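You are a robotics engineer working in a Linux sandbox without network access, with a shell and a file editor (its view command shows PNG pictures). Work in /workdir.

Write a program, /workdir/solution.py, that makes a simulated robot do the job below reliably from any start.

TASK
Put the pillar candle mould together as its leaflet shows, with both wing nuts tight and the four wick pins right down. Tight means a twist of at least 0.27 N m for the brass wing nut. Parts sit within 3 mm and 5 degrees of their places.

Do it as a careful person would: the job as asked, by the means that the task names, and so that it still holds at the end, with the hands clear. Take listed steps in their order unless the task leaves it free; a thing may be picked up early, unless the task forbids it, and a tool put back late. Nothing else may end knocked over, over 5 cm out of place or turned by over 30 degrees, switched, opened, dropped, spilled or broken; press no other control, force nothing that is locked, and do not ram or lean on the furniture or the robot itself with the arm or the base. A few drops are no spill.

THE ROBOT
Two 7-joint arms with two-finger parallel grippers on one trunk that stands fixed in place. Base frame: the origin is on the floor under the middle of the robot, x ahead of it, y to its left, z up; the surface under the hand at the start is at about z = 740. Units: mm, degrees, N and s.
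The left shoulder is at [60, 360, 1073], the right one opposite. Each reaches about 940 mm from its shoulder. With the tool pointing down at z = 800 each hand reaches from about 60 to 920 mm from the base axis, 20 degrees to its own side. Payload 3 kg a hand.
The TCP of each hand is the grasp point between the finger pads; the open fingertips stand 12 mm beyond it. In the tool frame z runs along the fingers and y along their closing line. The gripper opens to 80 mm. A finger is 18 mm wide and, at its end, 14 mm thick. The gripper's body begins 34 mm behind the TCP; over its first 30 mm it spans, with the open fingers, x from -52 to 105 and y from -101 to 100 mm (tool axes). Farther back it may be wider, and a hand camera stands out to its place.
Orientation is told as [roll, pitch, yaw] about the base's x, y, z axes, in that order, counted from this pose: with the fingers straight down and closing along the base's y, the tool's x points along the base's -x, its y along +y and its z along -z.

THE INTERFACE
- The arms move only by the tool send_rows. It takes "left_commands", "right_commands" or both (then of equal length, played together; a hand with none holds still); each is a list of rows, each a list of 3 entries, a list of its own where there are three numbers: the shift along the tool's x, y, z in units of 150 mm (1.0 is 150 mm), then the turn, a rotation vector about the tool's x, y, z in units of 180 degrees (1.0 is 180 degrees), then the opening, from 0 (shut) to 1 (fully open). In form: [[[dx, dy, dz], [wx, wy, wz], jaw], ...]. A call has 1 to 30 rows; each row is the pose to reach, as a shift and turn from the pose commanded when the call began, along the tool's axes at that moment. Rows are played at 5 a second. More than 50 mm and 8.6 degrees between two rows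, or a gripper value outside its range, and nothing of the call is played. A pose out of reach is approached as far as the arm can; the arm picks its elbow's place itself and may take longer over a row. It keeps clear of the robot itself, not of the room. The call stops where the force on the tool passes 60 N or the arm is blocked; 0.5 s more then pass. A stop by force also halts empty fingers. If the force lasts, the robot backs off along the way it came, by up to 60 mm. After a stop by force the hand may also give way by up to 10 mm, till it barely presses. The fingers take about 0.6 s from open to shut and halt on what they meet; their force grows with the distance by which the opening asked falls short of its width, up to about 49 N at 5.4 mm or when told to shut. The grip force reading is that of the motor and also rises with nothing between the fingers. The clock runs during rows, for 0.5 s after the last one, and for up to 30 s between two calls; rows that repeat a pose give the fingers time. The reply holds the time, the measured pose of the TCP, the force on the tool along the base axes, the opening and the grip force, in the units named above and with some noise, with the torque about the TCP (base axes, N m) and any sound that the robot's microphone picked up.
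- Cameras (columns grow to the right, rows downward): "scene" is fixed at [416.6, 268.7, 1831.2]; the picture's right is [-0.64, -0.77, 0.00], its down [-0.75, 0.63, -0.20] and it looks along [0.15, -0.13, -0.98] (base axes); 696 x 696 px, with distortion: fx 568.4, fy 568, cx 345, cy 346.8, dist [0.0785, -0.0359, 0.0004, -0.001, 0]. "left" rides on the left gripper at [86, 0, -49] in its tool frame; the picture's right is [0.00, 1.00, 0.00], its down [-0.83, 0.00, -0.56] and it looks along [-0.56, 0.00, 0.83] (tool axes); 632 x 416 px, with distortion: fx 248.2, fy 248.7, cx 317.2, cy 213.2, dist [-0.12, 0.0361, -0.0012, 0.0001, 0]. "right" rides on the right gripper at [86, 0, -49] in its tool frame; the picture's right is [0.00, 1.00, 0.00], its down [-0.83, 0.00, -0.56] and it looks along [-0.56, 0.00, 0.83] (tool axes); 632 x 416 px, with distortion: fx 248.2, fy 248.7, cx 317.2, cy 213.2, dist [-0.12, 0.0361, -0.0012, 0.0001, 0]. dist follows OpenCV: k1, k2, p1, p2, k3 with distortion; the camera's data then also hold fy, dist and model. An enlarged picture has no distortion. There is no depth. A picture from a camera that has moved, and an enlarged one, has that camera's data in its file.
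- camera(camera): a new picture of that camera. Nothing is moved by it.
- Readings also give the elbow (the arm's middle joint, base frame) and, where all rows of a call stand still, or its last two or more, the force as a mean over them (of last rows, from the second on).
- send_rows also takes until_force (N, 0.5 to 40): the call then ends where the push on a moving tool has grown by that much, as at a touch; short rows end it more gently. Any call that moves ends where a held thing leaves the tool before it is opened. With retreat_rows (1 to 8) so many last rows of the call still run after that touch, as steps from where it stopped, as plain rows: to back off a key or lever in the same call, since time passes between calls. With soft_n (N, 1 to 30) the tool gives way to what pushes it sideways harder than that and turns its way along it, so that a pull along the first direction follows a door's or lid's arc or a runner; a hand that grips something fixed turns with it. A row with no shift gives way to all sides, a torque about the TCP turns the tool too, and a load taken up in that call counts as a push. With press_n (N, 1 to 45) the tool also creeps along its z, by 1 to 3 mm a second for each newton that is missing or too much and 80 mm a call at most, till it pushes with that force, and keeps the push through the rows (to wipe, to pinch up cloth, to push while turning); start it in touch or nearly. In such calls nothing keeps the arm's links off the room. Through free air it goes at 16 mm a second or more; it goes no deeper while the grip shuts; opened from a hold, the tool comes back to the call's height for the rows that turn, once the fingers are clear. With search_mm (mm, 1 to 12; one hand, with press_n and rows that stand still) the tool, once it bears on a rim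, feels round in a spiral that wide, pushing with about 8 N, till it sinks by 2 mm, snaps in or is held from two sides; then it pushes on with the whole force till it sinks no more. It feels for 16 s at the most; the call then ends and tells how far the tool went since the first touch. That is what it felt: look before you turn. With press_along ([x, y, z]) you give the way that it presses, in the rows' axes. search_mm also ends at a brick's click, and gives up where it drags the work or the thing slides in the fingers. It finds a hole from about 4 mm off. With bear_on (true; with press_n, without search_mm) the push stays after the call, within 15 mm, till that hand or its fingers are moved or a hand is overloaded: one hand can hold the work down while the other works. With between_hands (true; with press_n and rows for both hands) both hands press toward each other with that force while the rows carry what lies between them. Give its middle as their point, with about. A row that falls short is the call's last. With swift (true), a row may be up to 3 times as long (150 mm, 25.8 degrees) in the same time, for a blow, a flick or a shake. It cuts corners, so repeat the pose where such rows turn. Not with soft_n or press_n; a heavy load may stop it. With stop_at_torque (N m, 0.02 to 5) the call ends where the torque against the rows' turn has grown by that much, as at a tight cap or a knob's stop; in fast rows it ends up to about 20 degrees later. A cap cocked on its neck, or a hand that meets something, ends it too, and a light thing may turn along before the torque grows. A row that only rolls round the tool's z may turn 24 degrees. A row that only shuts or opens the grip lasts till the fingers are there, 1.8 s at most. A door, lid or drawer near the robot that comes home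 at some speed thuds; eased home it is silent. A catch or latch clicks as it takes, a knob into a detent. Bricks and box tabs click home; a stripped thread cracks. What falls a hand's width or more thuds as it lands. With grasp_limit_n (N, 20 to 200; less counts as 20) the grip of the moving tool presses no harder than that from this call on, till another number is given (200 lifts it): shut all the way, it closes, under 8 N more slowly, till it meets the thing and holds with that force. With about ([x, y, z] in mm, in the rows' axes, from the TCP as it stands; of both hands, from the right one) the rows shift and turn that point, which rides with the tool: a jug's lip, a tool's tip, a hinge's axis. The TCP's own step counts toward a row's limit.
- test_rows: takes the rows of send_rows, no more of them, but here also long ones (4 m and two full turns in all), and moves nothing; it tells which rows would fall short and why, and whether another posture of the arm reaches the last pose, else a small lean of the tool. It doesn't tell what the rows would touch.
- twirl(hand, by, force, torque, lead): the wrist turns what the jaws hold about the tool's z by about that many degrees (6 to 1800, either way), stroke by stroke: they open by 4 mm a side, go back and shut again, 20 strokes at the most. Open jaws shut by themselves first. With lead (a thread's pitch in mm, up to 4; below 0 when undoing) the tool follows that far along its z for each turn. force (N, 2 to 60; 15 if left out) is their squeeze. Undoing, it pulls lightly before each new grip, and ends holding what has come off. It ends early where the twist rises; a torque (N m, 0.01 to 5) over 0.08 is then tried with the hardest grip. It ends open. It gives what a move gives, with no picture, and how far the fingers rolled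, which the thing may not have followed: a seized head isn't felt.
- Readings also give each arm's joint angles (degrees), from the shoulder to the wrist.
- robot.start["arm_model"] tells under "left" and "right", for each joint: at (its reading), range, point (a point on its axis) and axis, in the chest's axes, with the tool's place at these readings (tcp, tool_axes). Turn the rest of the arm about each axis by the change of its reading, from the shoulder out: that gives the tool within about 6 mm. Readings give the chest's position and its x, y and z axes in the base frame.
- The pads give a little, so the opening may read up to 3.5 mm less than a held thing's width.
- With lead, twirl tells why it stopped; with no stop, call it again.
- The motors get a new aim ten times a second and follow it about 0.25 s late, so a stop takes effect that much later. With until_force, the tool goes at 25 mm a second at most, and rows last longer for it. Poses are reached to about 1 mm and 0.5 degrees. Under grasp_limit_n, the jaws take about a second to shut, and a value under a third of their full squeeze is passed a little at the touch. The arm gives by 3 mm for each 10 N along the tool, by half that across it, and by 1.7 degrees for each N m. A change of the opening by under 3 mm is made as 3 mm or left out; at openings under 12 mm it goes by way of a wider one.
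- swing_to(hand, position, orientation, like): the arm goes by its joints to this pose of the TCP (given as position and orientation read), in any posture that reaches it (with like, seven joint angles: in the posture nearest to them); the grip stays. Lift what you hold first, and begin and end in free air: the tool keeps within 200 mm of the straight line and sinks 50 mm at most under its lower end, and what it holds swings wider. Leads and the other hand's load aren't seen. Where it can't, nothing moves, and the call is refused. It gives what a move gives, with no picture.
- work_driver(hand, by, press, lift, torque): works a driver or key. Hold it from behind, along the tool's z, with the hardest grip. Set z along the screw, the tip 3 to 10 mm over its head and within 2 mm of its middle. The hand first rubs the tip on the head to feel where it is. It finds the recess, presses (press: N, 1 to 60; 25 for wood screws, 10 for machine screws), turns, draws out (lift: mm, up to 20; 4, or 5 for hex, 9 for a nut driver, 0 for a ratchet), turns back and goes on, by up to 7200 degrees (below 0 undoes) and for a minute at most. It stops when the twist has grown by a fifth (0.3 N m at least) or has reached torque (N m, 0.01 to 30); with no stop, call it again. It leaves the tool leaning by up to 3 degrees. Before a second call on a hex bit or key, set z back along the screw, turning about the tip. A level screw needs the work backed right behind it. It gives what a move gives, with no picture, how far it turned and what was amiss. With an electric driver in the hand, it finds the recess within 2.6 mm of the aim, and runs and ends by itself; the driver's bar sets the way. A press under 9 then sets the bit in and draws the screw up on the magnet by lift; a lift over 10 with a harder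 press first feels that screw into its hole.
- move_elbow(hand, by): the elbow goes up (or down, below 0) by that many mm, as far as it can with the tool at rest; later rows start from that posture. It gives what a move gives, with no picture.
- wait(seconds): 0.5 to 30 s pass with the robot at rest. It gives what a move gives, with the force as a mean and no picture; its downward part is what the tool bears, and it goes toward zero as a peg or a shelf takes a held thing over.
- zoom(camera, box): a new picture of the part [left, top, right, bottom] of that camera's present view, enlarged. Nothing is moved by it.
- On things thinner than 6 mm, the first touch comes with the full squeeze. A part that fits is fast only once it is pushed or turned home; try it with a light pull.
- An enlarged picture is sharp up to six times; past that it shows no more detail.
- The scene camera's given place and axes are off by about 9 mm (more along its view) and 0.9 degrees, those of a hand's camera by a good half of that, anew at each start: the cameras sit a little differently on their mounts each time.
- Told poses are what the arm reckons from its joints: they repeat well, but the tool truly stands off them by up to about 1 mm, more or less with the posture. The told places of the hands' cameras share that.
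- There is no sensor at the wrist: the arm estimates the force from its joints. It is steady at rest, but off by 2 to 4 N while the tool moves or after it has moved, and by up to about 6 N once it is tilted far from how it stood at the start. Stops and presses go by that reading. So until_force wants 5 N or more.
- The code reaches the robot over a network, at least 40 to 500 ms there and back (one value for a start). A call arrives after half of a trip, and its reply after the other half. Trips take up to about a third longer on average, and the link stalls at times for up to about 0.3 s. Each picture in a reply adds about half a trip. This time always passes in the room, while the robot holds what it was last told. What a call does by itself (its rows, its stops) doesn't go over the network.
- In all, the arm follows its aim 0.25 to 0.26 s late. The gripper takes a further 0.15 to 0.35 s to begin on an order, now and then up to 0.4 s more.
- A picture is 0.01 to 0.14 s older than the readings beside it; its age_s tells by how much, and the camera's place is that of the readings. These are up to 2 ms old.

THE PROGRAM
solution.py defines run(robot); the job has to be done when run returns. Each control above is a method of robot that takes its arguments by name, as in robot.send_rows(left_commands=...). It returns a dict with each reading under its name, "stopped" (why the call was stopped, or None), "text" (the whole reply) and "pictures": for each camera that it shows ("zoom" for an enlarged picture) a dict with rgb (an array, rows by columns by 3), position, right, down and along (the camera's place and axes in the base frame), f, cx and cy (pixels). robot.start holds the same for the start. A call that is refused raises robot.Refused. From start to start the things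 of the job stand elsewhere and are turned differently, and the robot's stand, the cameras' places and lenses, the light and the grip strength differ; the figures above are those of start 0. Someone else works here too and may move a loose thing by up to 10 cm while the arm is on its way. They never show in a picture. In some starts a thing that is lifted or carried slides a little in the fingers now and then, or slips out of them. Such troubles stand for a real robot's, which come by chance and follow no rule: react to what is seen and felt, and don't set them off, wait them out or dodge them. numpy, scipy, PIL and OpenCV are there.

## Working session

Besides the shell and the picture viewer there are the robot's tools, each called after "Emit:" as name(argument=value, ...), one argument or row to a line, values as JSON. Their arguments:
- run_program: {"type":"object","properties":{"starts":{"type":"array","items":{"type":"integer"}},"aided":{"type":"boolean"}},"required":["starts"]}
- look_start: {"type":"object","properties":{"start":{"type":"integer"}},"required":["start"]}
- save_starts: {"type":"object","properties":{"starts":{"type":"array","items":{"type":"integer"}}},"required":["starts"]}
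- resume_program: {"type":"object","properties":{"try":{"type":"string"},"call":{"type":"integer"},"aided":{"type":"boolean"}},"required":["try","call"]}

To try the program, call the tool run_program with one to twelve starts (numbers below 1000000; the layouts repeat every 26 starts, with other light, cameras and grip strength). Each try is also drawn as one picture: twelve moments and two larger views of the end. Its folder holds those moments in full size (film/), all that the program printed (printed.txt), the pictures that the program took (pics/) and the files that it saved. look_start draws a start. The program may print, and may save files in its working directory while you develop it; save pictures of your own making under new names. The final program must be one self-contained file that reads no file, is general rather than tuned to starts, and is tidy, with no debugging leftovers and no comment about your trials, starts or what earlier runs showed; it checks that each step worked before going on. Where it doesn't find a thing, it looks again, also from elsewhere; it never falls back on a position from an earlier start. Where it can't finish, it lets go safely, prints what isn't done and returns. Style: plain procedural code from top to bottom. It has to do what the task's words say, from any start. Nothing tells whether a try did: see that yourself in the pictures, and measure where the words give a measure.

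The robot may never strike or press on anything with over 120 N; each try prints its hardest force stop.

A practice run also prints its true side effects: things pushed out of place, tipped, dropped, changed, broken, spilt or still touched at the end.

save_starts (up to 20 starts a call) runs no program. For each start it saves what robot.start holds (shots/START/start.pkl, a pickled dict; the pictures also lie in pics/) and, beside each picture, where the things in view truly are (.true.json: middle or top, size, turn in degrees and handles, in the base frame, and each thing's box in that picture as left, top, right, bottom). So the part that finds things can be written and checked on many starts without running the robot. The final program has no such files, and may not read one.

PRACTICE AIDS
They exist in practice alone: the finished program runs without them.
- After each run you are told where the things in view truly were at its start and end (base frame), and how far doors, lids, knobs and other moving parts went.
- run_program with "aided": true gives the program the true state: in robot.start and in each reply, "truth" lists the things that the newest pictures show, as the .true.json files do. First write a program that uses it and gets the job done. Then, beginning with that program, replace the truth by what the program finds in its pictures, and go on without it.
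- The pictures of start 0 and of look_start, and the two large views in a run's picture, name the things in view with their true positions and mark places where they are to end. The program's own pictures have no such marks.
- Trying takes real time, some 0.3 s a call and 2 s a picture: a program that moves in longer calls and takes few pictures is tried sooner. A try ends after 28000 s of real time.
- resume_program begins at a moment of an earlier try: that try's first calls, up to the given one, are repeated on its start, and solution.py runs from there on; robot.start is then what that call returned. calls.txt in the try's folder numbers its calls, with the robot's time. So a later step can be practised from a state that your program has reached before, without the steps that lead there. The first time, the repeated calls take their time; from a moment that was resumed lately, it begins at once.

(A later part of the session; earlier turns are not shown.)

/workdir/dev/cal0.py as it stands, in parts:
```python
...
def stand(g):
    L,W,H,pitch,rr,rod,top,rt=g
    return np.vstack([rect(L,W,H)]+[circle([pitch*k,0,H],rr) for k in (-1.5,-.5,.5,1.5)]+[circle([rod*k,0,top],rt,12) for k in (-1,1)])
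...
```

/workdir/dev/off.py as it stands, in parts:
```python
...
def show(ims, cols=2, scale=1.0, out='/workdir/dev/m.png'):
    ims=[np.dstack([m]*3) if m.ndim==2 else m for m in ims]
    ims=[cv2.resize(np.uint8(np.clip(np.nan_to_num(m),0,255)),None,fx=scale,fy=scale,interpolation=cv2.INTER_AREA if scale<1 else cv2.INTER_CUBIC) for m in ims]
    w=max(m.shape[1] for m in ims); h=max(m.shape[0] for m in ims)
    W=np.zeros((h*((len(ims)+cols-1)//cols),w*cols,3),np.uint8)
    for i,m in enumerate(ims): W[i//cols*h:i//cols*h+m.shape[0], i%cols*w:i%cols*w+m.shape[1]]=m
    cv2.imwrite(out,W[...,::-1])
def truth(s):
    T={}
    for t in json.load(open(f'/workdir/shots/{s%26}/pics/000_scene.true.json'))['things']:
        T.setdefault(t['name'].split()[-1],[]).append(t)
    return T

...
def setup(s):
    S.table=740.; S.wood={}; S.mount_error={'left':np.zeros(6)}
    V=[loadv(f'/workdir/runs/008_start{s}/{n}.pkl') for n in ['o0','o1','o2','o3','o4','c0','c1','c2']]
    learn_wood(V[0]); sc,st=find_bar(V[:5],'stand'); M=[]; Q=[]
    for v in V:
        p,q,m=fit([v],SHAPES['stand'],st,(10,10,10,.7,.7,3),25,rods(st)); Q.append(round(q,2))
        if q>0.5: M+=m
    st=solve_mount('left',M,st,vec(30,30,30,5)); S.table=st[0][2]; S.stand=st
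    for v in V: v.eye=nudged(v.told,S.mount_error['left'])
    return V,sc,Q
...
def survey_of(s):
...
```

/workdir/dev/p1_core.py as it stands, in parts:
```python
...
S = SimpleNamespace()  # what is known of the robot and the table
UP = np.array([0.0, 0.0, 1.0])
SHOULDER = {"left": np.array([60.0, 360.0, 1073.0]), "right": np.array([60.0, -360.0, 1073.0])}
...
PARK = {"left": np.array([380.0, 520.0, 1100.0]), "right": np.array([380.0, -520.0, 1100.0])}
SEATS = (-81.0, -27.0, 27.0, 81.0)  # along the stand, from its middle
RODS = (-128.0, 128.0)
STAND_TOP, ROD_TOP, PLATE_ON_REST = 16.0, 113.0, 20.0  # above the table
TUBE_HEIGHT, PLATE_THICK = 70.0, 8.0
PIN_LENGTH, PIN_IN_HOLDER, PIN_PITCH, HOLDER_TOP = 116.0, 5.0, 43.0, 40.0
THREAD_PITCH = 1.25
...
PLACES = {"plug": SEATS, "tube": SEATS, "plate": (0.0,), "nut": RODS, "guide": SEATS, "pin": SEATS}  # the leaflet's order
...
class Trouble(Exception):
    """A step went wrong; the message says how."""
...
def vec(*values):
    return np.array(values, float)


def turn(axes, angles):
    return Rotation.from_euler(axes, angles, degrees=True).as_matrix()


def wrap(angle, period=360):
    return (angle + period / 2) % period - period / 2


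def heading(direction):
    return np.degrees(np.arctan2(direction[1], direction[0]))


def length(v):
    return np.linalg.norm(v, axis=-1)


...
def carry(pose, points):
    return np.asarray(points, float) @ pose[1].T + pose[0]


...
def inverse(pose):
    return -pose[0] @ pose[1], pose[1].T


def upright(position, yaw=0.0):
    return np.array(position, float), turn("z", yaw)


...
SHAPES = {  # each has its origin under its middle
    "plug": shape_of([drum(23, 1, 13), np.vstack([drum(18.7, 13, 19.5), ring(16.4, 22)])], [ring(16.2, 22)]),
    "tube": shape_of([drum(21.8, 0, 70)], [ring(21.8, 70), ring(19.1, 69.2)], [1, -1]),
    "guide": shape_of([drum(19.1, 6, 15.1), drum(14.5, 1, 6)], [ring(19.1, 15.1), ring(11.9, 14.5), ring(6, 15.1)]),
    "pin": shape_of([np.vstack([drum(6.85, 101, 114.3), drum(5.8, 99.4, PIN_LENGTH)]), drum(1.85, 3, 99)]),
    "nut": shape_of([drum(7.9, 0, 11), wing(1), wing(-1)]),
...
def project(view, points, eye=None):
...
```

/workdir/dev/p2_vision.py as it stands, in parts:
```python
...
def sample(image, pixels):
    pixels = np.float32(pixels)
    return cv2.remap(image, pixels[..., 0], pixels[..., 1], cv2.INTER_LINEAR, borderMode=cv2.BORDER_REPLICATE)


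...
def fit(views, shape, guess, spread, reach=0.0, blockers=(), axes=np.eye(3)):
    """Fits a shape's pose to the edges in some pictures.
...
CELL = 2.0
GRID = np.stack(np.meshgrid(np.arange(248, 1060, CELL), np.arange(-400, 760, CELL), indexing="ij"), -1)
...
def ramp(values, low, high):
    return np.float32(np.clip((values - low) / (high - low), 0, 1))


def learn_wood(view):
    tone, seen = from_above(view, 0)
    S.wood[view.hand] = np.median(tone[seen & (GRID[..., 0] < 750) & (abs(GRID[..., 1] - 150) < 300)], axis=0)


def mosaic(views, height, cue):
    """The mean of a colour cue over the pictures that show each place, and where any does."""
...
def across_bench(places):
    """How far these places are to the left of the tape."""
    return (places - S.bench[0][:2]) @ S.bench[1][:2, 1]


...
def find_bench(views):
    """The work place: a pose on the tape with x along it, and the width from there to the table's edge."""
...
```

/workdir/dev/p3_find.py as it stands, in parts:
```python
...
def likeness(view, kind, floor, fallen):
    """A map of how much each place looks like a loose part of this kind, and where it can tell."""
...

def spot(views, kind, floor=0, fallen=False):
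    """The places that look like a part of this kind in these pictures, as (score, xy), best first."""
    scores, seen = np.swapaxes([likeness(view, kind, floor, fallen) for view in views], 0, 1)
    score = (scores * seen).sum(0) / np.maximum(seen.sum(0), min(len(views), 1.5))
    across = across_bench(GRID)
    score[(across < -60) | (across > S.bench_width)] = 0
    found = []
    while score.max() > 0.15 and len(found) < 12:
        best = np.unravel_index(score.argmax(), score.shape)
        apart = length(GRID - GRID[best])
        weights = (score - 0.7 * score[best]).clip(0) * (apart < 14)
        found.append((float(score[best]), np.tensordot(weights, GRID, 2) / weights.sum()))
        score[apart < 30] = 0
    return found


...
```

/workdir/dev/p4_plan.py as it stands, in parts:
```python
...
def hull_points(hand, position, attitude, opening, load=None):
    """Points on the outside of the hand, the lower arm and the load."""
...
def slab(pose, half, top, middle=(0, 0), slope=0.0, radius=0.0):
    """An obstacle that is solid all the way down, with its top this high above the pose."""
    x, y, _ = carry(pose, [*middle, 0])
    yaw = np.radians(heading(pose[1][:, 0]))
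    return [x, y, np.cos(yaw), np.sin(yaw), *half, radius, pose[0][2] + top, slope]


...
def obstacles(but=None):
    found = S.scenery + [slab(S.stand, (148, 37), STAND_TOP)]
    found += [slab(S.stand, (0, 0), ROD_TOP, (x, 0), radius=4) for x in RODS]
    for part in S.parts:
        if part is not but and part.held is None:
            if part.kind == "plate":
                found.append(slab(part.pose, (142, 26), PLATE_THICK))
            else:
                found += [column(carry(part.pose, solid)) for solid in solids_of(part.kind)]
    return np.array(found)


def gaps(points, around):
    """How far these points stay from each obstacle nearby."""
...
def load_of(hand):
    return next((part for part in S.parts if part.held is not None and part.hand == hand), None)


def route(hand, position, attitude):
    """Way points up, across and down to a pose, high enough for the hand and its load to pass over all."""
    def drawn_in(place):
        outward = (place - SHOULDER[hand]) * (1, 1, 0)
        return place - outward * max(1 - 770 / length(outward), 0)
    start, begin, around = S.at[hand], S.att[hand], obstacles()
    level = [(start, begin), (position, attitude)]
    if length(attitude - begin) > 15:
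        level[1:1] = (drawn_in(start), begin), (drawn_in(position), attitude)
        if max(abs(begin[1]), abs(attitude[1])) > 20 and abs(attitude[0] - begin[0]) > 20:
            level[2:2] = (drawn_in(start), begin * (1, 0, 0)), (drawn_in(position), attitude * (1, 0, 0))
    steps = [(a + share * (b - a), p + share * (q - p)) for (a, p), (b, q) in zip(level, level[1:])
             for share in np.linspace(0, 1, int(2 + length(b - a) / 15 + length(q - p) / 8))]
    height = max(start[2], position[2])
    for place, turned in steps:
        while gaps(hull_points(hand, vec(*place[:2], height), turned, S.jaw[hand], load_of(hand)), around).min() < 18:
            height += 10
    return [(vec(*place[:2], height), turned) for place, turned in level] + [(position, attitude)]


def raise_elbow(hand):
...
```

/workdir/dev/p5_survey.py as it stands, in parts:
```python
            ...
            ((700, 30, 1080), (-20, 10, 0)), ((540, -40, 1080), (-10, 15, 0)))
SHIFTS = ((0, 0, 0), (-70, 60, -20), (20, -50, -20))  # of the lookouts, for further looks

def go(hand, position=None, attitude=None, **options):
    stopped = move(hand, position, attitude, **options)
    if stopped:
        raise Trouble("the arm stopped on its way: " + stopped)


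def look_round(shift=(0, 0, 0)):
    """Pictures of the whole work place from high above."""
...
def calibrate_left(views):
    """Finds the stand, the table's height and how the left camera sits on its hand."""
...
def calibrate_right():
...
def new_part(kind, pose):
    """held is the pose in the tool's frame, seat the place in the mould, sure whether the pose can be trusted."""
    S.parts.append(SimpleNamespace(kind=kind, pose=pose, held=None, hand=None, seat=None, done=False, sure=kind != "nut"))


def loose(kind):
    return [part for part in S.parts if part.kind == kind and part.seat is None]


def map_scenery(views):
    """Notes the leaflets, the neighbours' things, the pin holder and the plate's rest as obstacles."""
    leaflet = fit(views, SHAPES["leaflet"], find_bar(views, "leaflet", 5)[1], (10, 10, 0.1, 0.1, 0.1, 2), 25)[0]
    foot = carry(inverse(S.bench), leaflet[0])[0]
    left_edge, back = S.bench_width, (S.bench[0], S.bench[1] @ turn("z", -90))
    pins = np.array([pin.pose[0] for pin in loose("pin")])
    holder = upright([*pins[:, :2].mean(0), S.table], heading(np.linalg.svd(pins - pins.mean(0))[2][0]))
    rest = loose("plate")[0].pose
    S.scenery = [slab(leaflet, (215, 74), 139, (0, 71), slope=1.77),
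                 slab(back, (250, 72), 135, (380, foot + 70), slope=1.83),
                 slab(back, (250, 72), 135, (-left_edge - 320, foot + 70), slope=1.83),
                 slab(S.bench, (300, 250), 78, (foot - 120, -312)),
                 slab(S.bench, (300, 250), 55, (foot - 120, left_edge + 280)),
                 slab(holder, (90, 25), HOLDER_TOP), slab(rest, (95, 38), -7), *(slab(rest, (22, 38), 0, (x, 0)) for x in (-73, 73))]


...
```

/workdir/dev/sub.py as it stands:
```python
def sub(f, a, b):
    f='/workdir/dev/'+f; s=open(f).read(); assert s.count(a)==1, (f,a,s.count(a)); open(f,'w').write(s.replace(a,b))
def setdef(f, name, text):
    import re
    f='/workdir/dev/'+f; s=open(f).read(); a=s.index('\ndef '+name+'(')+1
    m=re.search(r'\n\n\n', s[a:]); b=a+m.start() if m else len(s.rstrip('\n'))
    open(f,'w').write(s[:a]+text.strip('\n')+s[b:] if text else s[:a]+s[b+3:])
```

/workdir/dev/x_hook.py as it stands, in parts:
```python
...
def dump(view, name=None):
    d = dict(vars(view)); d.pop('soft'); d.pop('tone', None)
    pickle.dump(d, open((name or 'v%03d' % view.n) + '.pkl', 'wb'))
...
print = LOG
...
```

View /workdir/dev/m.png

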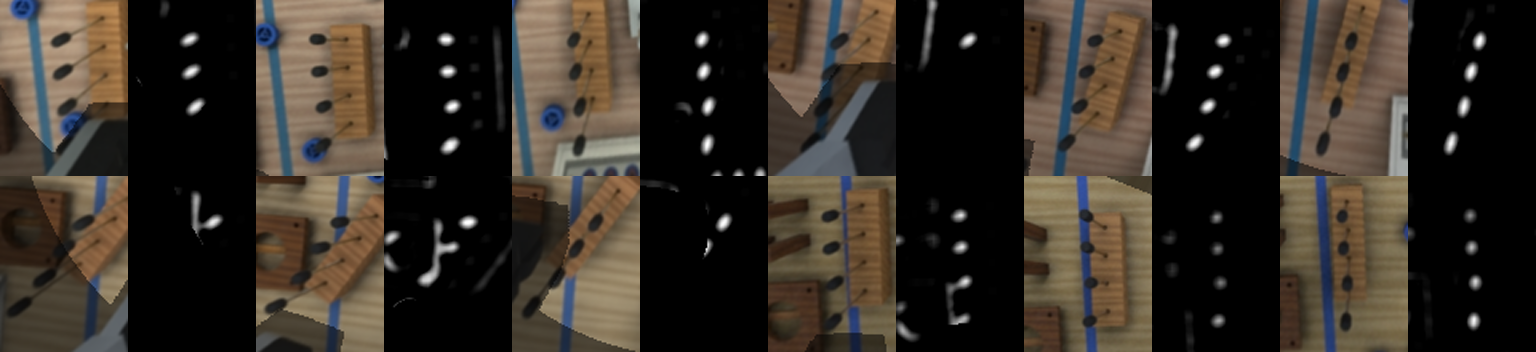

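```bash
cd /workdir/dev && python3 - <<'E'
from sub import *
s=open('p3_find.py').read()
a=s.index('def spot(')
s=s[:a]+'''def likeness_map(views, kind, floor=0, fallen=False):
    scores, seen = np.swapaxes([likeness(view, kind, floor, fallen) for view in views], 0, 1)
    across = across_bench(GRID)
    return (scores * seen).sum(0) / np.maximum(seen.sum(0), 1.5) * (across > -60) * (across < S.bench_width)


def spot(views, kind, floor=0, fallen=False):
    """The places that look like a part of this kind in these pictures, as (score, xy), best first."""
    score, found = likeness_map(views, kind, floor, fallen), []
    while score.max() > 0.15 and len(found) < 12:
        best = np.unravel_index(score.argmax(), score.shape)
        apart = length(GRID - GRID[best])
        weights = (score - 0.7 * score[best]).clip(0) * (apart < 14)
        found.append((float(score[best]), np.tensordot(weights, GRID, 2) / weights.sum()))
        score[apart < 30] = 0
    return found


def find_holder(views):
    """The best place for the pin holder, an orange block under a row of knobs, as (score, pose)."""
    knobs = cv2.dilate(likeness_map(views, "pin"), np.ones((9, 9)))
    orange, seen = mosaic(views, HOLDER_TOP, lambda red, blue, bright: ramp(red - blue, 0.08, 0.22) * ramp(bright, -0.6, -0.4))

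    def patterns(u, v):
        body, holes = (abs(u) < 85) & (abs(v) < 22), np.hypot(abs(u[..., None] - HOLES).min(2), v) < 5
        return [(body, 1.0), ((abs(u) < 105) & (abs(v) < 42) & ~body, -1.0)], [(holes, 0.7)]
    score, xy, yaw = best_match([orange, knobs], patterns, range(-180, 0, 2), S.bench_width / 2)
    return score, upright([*xy, S.table], yaw)


def pins_in_holder(views):
    """For each hole of the holder, how well a pin's knob is seen over it and where, as (score, xy)."""
    knobs = spot(views, "pin")
    holes = [carry(S.holder, (x, 0, 0))[:2] for x in HOLES]
    return [next((knob for knob in knobs if length(knob[1] - hole) < 14), (0.0, hole)) for hole in holes]
'''
open('p3_find.py','w').write(s)
setdef('p2_vision.py','find_bar','''
def best_match(maps, patterns, yaws, off_middle):
    """Where on the bench some weighted areas, one set for each map, cover the most, as (score, xy, yaw)."""
    maps = [cv2.resize(np.float32(cue), None, fx=0.5, fy=0.5, interpolation=cv2.INTER_AREA) for cue in maps]
    allowed, found = abs(across_bench(GRID[::2, ::2]) - S.bench_width / 2) < off_middle, []
    for yaw in yaws:
        u, v = (np.mgrid[-58:59, -58:59].transpose(1, 2, 0) * 2 * CELL @ turn("z", yaw)[:2, :2]).transpose(2, 0, 1)
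        kernels = [sum(weight * area / max(area.sum(), 1) for area, weight in areas) for areas in patterns(u, v)]
        score = allowed * sum(cv2.filter2D(cue, -1, np.float32(kernel)) for cue, kernel in zip(maps, kernels))
        i, j = np.unravel_index(score.argmax(), score.shape)
        found.append((float(score[i, j]), GRID[2 * i, 2 * j] + CELL / 2, yaw))
    return max(found, key=lambda match: match[0])


def find_bar(views, kind, top):
    """The best place for the stand, the plate or the leaflet's foot with its top that high, as (score, pose)."""
    half, thick = {"stand": ((148, 37), STAND_TOP), "plate": ((142, 26), PLATE_THICK), "leaflet": ((210, 6), top)}[kind]
    grey, seen = mosaic(views, top, lambda red, blue, bright: ramp(blue - red, 0.12, 0.28) * ramp(bright, -0.7, -0.4))

    def patterns(u, v):
        u, beyond, v = abs(u), (v > 0) & (kind == "leaflet"), abs(v)
        body = (u < half[0]) & (v < half[1])
        holes = (np.hypot(abs(u[..., None] - SEATS).min(2), v) < 13) & (kind == "plate")
        ends, sides = (u < half[0] + 16) & (v < half[1]) & ~body, (u < half[0]) & (v < half[1] + 14) & ~body
        return [[(body & ~holes, 1.0), (ends, -0.3), (sides & ~beyond, -0.7), (holes, -0.5)]]
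    yaws, off_middle = range(-180, 0, 2), S.bench_width / 2
    if kind == "leaflet":
        yaws, off_middle = heading(S.bench[1][:, 0]) + np.arange(-100, -79, 2), 80
    score, xy, yaw = best_match([np.where(seen, grey, 0.4)], patterns, yaws, off_middle)
    return score, upright([*xy, S.table + top - thick], yaw)
''')
sub('p1_core.py','PIN_LENGTH, PIN_IN_HOLDER, PIN_PITCH, HOLDER_TOP = 116.0, 5.0, 43.0, 40.0','PIN_LENGTH, PIN_IN_HOLDER, HOLDER_TOP = 116.0, 5.0, 40.0')
sub('p1_core.py','RODS = (-128.0, 128.0)\n','RODS = (-128.0, 128.0)\nHOLES = (-63.0, -21.0, 21.0, 63.0)  # along the pin holder\n')
E
cat > t14.py <<'E'
exec(open('/workdir/dev/off.py').read())
ims=[]
for s in list(range(1,16))+[26]:
    vs=survey_of(s); sc,S.holder=find_holder(vs); P=pins_in_holder(vs)
    tp=np.array([t['centre'] for t in truth(s)['pin']])
    lsc,lp=find_bar(vs,'leaflet',5); lp,lq,_=fit(vs, SHAPES["leaflet"], lp, (10, 10, 0.1, 0.1, 0.1, 2), 25)
    print(s,(np.exp(S.wood['left'])-12).round(),'%.2f'%sc, wrap(heading(S.holder[1][:,0])-truth(s)['pin'][0]['yaw']-90,180).round(), carry(inverse(S.holder),tp)[:,:2].round().astype(int).tolist(), [round(p[0],2) for p in P], 'leaf %.2f %.2f'%(lsc,lq), carry(inverse(S.bench),lp[0])[:2].round(), (heading(lp[1][:,0])-heading(S.bench[1][:,0])).round(1), S.bench_width)
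    i,j=np.int32((S.holder[0][:2]-GRID[0,0])/CELL)
    o,_=mosaic(vs, HOLDER_TOP, lambda red, blue, bright: ramp(red - blue, 0.08, 0.22) * ramp(bright, -0.6, -0.4))
    ims.append(o[i-60:i+60,j-45:j+45]*255)
show(ims,8,1.3)
E
python3 t14.py
```

```text
1 [152. 144. 103.] 1.26 -1.0 [[62, 6], [20, 5], [-24, 2]] [0.93, 0.93, 0.96, 0.96] leaf 0.63 0.83 [188. 368.] -90.5 732
2 [167. 162. 131.] 0.74 2.0 [[63, 3], [20, 4], [-23, 4]] [0.65, 0.96, 0.97, 0.92] leaf 0.73 0.89 [174. 364.] -89.5 732
3 [164. 135. 114.] 1.23 2.0 [[-63, 0], [-21, -2], [23, -1]] [0.81, 0.82, 0.83, 0.74] leaf 0.87 0.98 [219. 328.] -90.2 732
4 [138. 134. 114.] 1.13 0.0 [[-64, -1], [-23, 0], [22, 1]] [0.93, 0.64, 0.62, 0.55] leaf 0.63 0.99 [226. 371.] -90.6 732
5 [132. 119.  90.] 1.14 0.0 [[63, 4], [21, 4], [-23, 3]] [0.75, 0.69, 0.63, 0.58] leaf 0.82 0.84 [149. 353.] -90.2 736
6 [141. 138. 101.] 1.08 -2.0 [[65, 5], [24, 3], [-21, -1]] [0.58, 0.62, 0.64, 0.64] leaf 0.75 0.90 [208. 344.] -89.5 732
7 [189. 169. 135.] 0.77 1.0 [[-59, -1], [-17, -2], [27, 0]] [0.96, 0.82, 0.56, 0.0] leaf 0.88 0.98 [192. 357.] -88.1 728
8 [189. 167. 120.] 0.86 1.0 [[-60, 0], [-18, -1], [25, -1]] [0.98, 0.97, 0.96, 0.0] leaf 0.82 0.98 [248. 374.] -88.7 732
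9 [134. 131. 108.] 1.16 1.0 [[-59, -1], [-17, -2], [27, -1]] [0.91, 0.93, 0.9, 0.6] leaf 0.80 0.93 [196. 361.] -90.5 728
10 [141. 120. 103.] 1.25 1.0 [[63, 3], [21, 3], [-23, 2]] [0.88, 0.84, 0.84, 0.84] leaf 0.82 0.95 [206. 363.] -89.6 732
11 [138. 133. 101.] 1.23 0.0 [[63, 3], [21, 3], [-23, 2]] [0.93, 0.92, 0.86, 0.87] leaf 0.81 0.98 [266. 348.] -90.5 732
12 [171. 158.  87.] 1.17 -1.0 [[63, 3], [21, 2], [-23, 0]] [0.95, 0.87, 0.84, 0.78] leaf 0.78 0.90 [214. 347.] -88.5 736
13 [199. 174. 147.] 0.98 -1.0 [[59, 3], [17, 1], [-27, -1]] [0.97, 0.97, 0.97, 0.97] leaf 0.63 0.27 [-52. 360.] -94.0 732
14 [166. 139. 121.] 1.18 -1.0 [[-61, -3], [-19, -2], [25, 0]] [0.96, 0.99, 0.96, 0.96] leaf 0.84 0.95 [190. 365.] -86.2 732
15 [174. 159. 125.] 1.04 -2.0 [[60, 2], [18, 1], [-26, -2]] [0.0, 0.94, 0.97, 0.86] leaf 0.82 0.96 [194. 363.] -90.1 732
26 [163. 144. 130.] 0.92 -1.0 [[62, 2], [20, 1], [-25, -1]] [0.98, 0.98, 0.99, 0.97] leaf 0.83 0.98 [207. 365.] -89.8 736
```

View /workdir/dev/m.png

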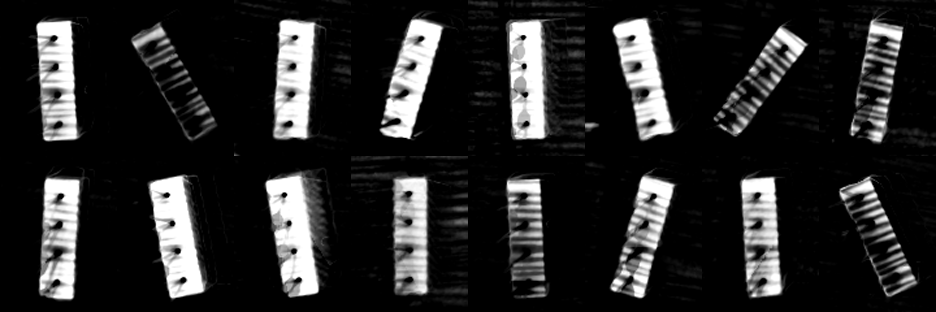

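```bash
cd /workdir/dev && python3 - <<'E'
from sub import *
sub('p2_vision.py','''def best_match(maps, patterns, yaws, off_middle):
    """Where on the bench some weighted areas, one set for each map, cover the most, as (score, xy, yaw)."""''','''def best_match(maps, patterns, yaws, allowed):
    """Where some weighted areas, one set for each map, cover the most, as (score, xy, yaw)."""''')
sub('p2_vision.py','''    allowed, found = abs(across_bench(GRID[::2, ::2]) - S.bench_width / 2) < off_middle, []
''','''    found = []
''')
sub('p2_vision.py','score = allowed * sum(','score = allowed[::2, ::2] * sum(')
setdef('p2_vision.py','across_bench','''
def on_bench(margin=0.0):
    """The mask of the places between the tape and the table's left edge, with a margin on both sides."""
    return abs((GRID - S.bench[0][:2]) @ S.bench[1][:2, 1] - S.bench_width / 2) < S.bench_width / 2 + margin
''')
sub('p2_vision.py','''    yaws, off_middle = range(-180, 0, 2), S.bench_width / 2
    if kind == "leaflet":
        yaws, off_middle = heading(S.bench[1][:, 0]) + np.arange(-100, -79, 2), 80
    score, xy, yaw = best_match([np.where(seen, grey, 0.4)], patterns, yaws, off_middle)
''','''    yaws, allowed = range(-180, 0, 2), on_bench()
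    if kind == "leaflet":  # it faces the robot from behind the stand
        yaws = heading(S.bench[1][:, 0]) + np.arange(-100, -79, 2)
        allowed = on_bench(-280) & (GRID[..., 0] > S.stand[0][0] + 60)
    score, xy, yaw = best_match([np.where(seen, grey, 0.4)], patterns, yaws, allowed)
''')
sub('p3_find.py','''    across = across_bench(GRID)
    return (scores * seen).sum(0) / np.maximum(seen.sum(0), 1.5) * (across > -60) * (across < S.bench_width)
''','''    return (scores * seen).sum(0) / np.maximum(seen.sum(0), 1.5) * on_bench(90 if kind == "pin" else 20)
''')
sub('p3_find.py','ramp(red - blue, 0.08, 0.22) * ramp(bright, -0.6, -0.4)','ramp(red - blue, 0.08, 0.22) * ramp(bright, -0.9, -0.7)')
sub('p3_find.py','range(-180, 0, 2), S.bench_width / 2)','range(-180, 0, 2), on_bench(30))')
sub('p5_survey.py','(20, -50, -20))','(-30, -40, -50))')
setdef('p5_survey.py','map_scenery','''
def map_scenery(leaflet):
    """Notes the leaflets and the neighbours' things on both sides as obstacles."""
    foot = carry(inverse(S.bench), leaflet[0])[0]
    left_edge, back = S.bench_width, (S.bench[0], S.bench[1] @ turn("z", -90))
    S.scenery = [slab(leaflet, (215, 74), 139, (0, 71), slope=1.77),
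                 slab(back, (250, 72), 135, (380, foot + 70), slope=1.83),
                 slab(back, (250, 72), 135, (-left_edge - 320, foot + 70), slope=1.83),
                 slab(S.bench, (300, 250), 78, (foot - 120, -312)),
                 slab(S.bench, (300, 250), 55, (foot - 120, left_edge + 280))]
''')
setdef('p5_survey.py','survey','''
def find_things(views):
    """Notes all the parts and the things round them. Returns False if the pictures do not show all."""
    S.bench, S.bench_width = find_bench(views)
    leaflet, quality, _ = fit(views, SHAPES["leaflet"], find_bar(views, "leaflet", 5)[1], (10, 10, 0.1, 0.1, 0.1, 2), 25)
    holder_score, S.holder = find_holder(views)
    plate_score, S.plate_rest = find_bar(views, "plate", PLATE_ON_REST)
    print("SCORE leaflet holder plate", quality, holder_score, plate_score)
    found = [("plate", S.plate_rest)] + [("pin", upright([*xy, S.table + PIN_IN_HOLDER])) for _, xy in pins_in_holder(views)]
    for kind in ("plug", "tube", "nut", "guide"):
        found += [(kind, upright([*xy, S.table])) for score, xy in spot(views, kind)[:len(PLACES[kind])] if score > 0.3]
        print("SCORE", kind, [(round(s, 2), p.round().tolist()) for s, p in spot(views, kind)[:len(PLACES[kind]) + 1]])
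    if min(quality, holder_score, plate_score) < 0.45 or len(found) < sum(map(len, PLACES.values())):
        return False
    for kind, pose in found:
        new_part(kind, pose)
    map_scenery(leaflet)
    return True


def survey():
    go("right", PARK["right"], (0, 0, 0))
    views = []
    for shift in SHIFTS:
        views += look_round(shift)
        if "left" not in S.calibrated:
            learn_wood(views[0])
            S.bench, S.bench_width = find_bench(views)
            score, S.stand = find_bar(views, "stand", STAND_TOP)
            print("SCORE stand", score)
            if score < 0.4:
                continue
            calibrate_left(views)
        if find_things(views):
            return calibrate_right()
    raise Trouble("not all parts of the mould are to be seen")
''')
sub('p4_plan.py','''    found = S.scenery + [slab(S.stand, (148, 37), STAND_TOP)]
''','''    found = S.scenery + [slab(S.stand, (148, 37), STAND_TOP), slab(S.holder, (90, 27), HOLDER_TOP)]
    found += [slab(S.plate_rest, (95, 38), -7)] + [slab(S.plate_rest, (22, 38), 0, (x, 0)) for x in (-73, 73)]
''')
setdef('p4_plan.py','route','''
def route(hand, position, attitude):
    """Way points up, across and down to a pose, high enough for the hand and its load to pass over all."""
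    def drawn_in(place):
        outward = (place - SHOULDER[hand]) * (1, 1, 0)
        return place - outward * max(1 - 770 / length(outward), 0)
    start, begin, around = S.at[hand], S.att[hand], obstacles()
    level = [(start, begin), (position, attitude)]
    if length(attitude - begin) > 15:
        level[1:1] = (drawn_in(start), begin), (drawn_in(position), attitude)
        if max(abs(begin[1]), abs(attitude[1])) > 20 and abs(attitude[0] - begin[0]) > 20:
            level[2:2] = (drawn_in(start), begin * (1, 0, 0)), (drawn_in(position), attitude * (1, 0, 0))
    steps = [(a + share * (b - a), p + share * (q - p)) for (a, p), (b, q) in zip(level, level[1:])
             for share in np.linspace(0, 1, int(2 + length(b - a) / 15 + length(q - p) / 8))]
    floor = vec(-np.inf, -np.inf, min(max(start[2], position[2]), S.table + 200))
    for place, turned in steps:
        while gaps(hull_points(hand, np.maximum(place, floor), turned, S.jaw[hand], load_of(hand)), around).min() < 18:
            floor += 10 * UP
    return [(np.maximum(place, floor), turned) for place, turned in level] + [(position, attitude)]
''')
E
cat > t15.py <<'E'
exec(open('/workdir/dev/off.py').read())
import builtins
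ims=[]
for s in list(range(1,16))+[26]:
    vs=survey_of(s); S.parts=[]; out=[]
    print=lambda *a: out.append(a)
    ok=find_things(vs); print=builtins.print
    miss=[(k,t['centre']) for k in ('plug','tube','guide','pin') for t in truth(s)[k] if min([length(p.pose[0][:2]-t['centre'][:2]) for p in loose(k)]+[99])>7]
    print(s,ok,np.round(out[0][1:],2),miss)
    S.setbacks=0
    pickle.dump(dict(vars(S)),open(f'/workdir/dev/st{s}.pkl','wb'))
    rgb=np.dstack([mosaic(vs,20,lambda r,b,br,k=k: np.exp(br+[r/2-b/3,-r/2-b/3,2*b/3][k]))[0] for k in range(3)])*(150,140,110)
    R=S.bench[1][:2,:2]; G=np.stack(np.meshgrid(np.arange(420,-380,-3.),np.arange(900,-200,-3.),indexing='ij'),-1)@R.T+S.bench[0][:2]
    im=sample(np.float32(rgb),((G-GRID[0,0])/CELL)[...,::-1]); cv2.putText(im,str(s),(5,255),0,0.8,(255,255,255),2); ims.append(im)
show(ims,4,1)
E
python3 t15.py
```

```text
1 True [0.83 1.2  0.81] []
2 True [0.89 1.23 0.84] []
3 True [0.98 1.13 0.76] []
4 True [0.99 0.97 0.84] []
5 True [0.84 1.07 0.8 ] []
6 True [0.9  1.   0.76] []
7 True [0.98 1.08 0.82] []
8 True [0.98 1.18 0.83] []
9 True [0.93 1.14 0.82] []
10 False [0.95 1.15 0.79] [('plug', [549.0, 311.0, 758.0]), ('plug', [578.0, 412.0, 758.0]), ('plug', [497.0, 125.0, 758.0]), ('plug', [934.0, 414.0, 758.0]), ('tube', [705.0, 446.0, 782.0]), ('tube', [435.0, 301.0, 782.0]), ('tube', [771.0, 304.0, 782.0]), ('tube', [784.0, 395.0, 782.0]), ('guide', [735.0, -87.0, 754.0]), ('guide', [603.0, -244.0, 754.0]), ('guide', [852.0, -180.0, 754.0]), ('guide', [807.0, -82.0, 754.0]), ('pin', [536.0, -147.0, 811.0]), ('pin', [577.0, -138.0, 811.0]), ('pin', [620.0, -128.0, 811.0])]
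11 True [0.98 1.16 0.81] []
12 True [0.9  1.19 0.65] []
13 True [0.94 1.3  0.81] []
14 True [0.95 1.23 0.81] []
15 True [0.96 1.08 0.79] []
26 True [0.98 1.3  0.84] []
```

View /workdir/dev/m.png

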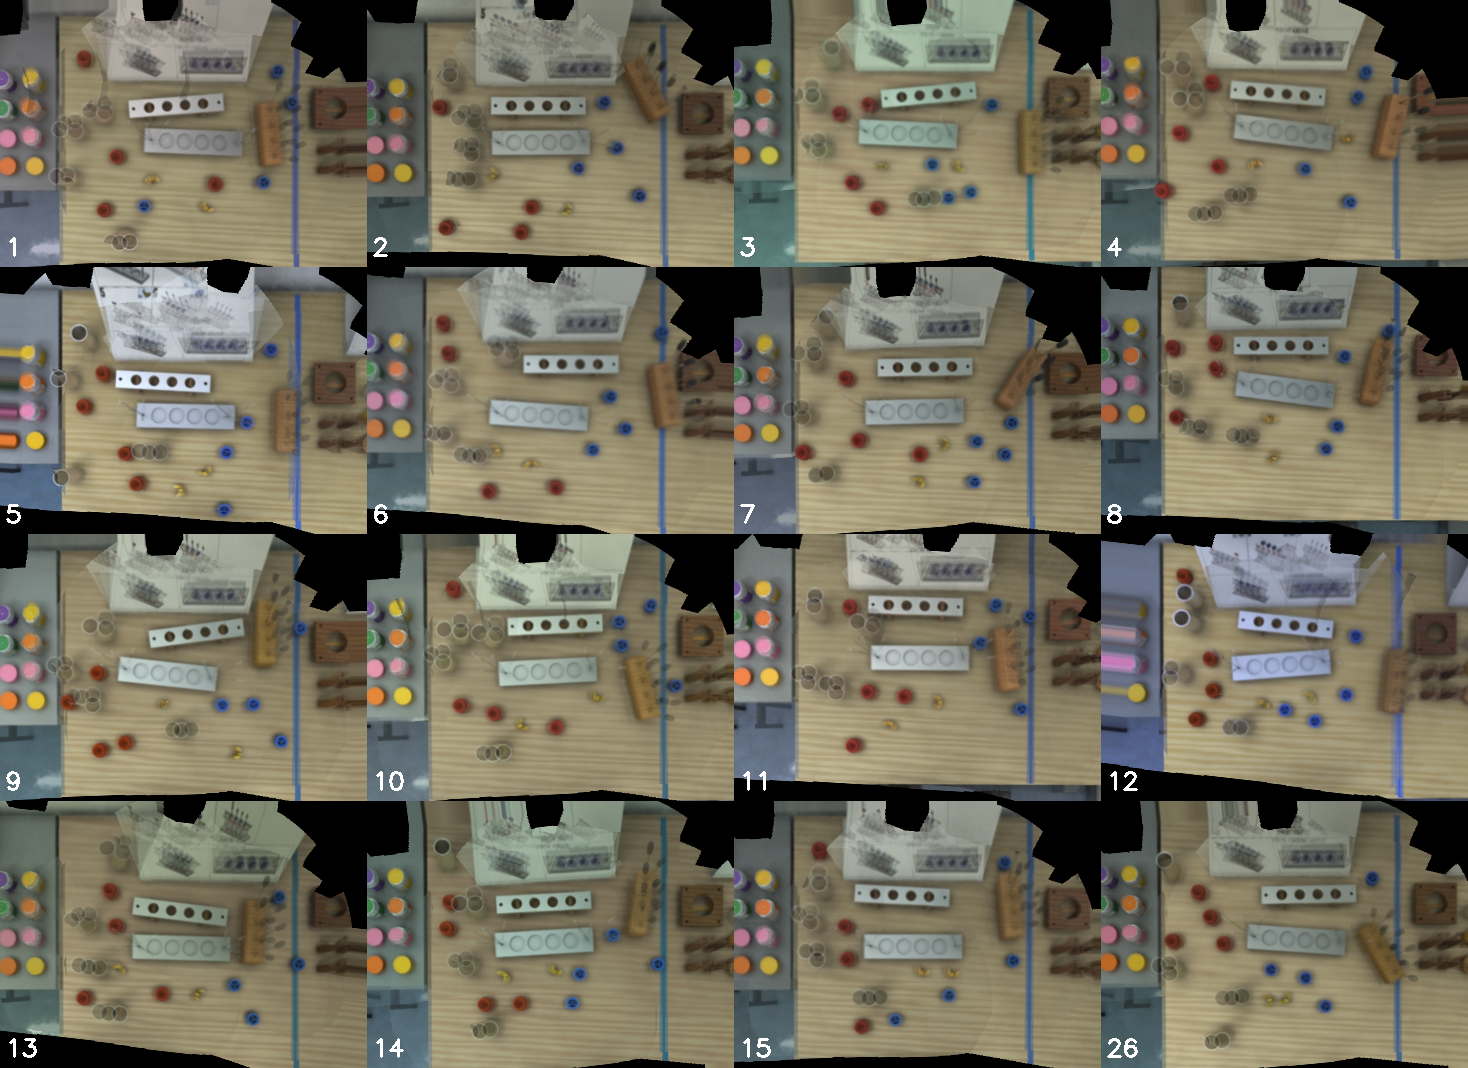

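```bash
cd /workdir/dev && cat > t16.py <<'E'
exec(open('/workdir/dev/off.py').read())
ims=[]
for s in (10,6,9,13):
    vs=survey_of(s); lp=fit(vs, SHAPES["leaflet"], find_bar(vs, "leaflet", 5)[1], (10, 10, 0.1, 0.1, 0.1, 2), 25)[0]
    foot=carry(inverse(S.bench), lp[0])[0]
    for h in (0,72):
        G=np.stack(np.meshgrid(np.arange(60,-360,-1.)+foot,np.arange(0,-190,-1.),[h],indexing='ij'),-1)[:,:,0]
        P=carry(S.bench,G.reshape(-1,3))
        im=np.mean([sample(v.soft,project(v,P).reshape(*G.shape[:2],2)) for v in (vs[3],vs[4])],0)*1.4
        im[::20,::20]=255; im[60::100]=im[60::100]*0.5+(0,120,0); im[:,::50]=im[:,::50]*0.5+(0,120,0)
        ims.append(im)
show(ims,8,1)
E
python3 t16.py
```

```text
(no output)
```

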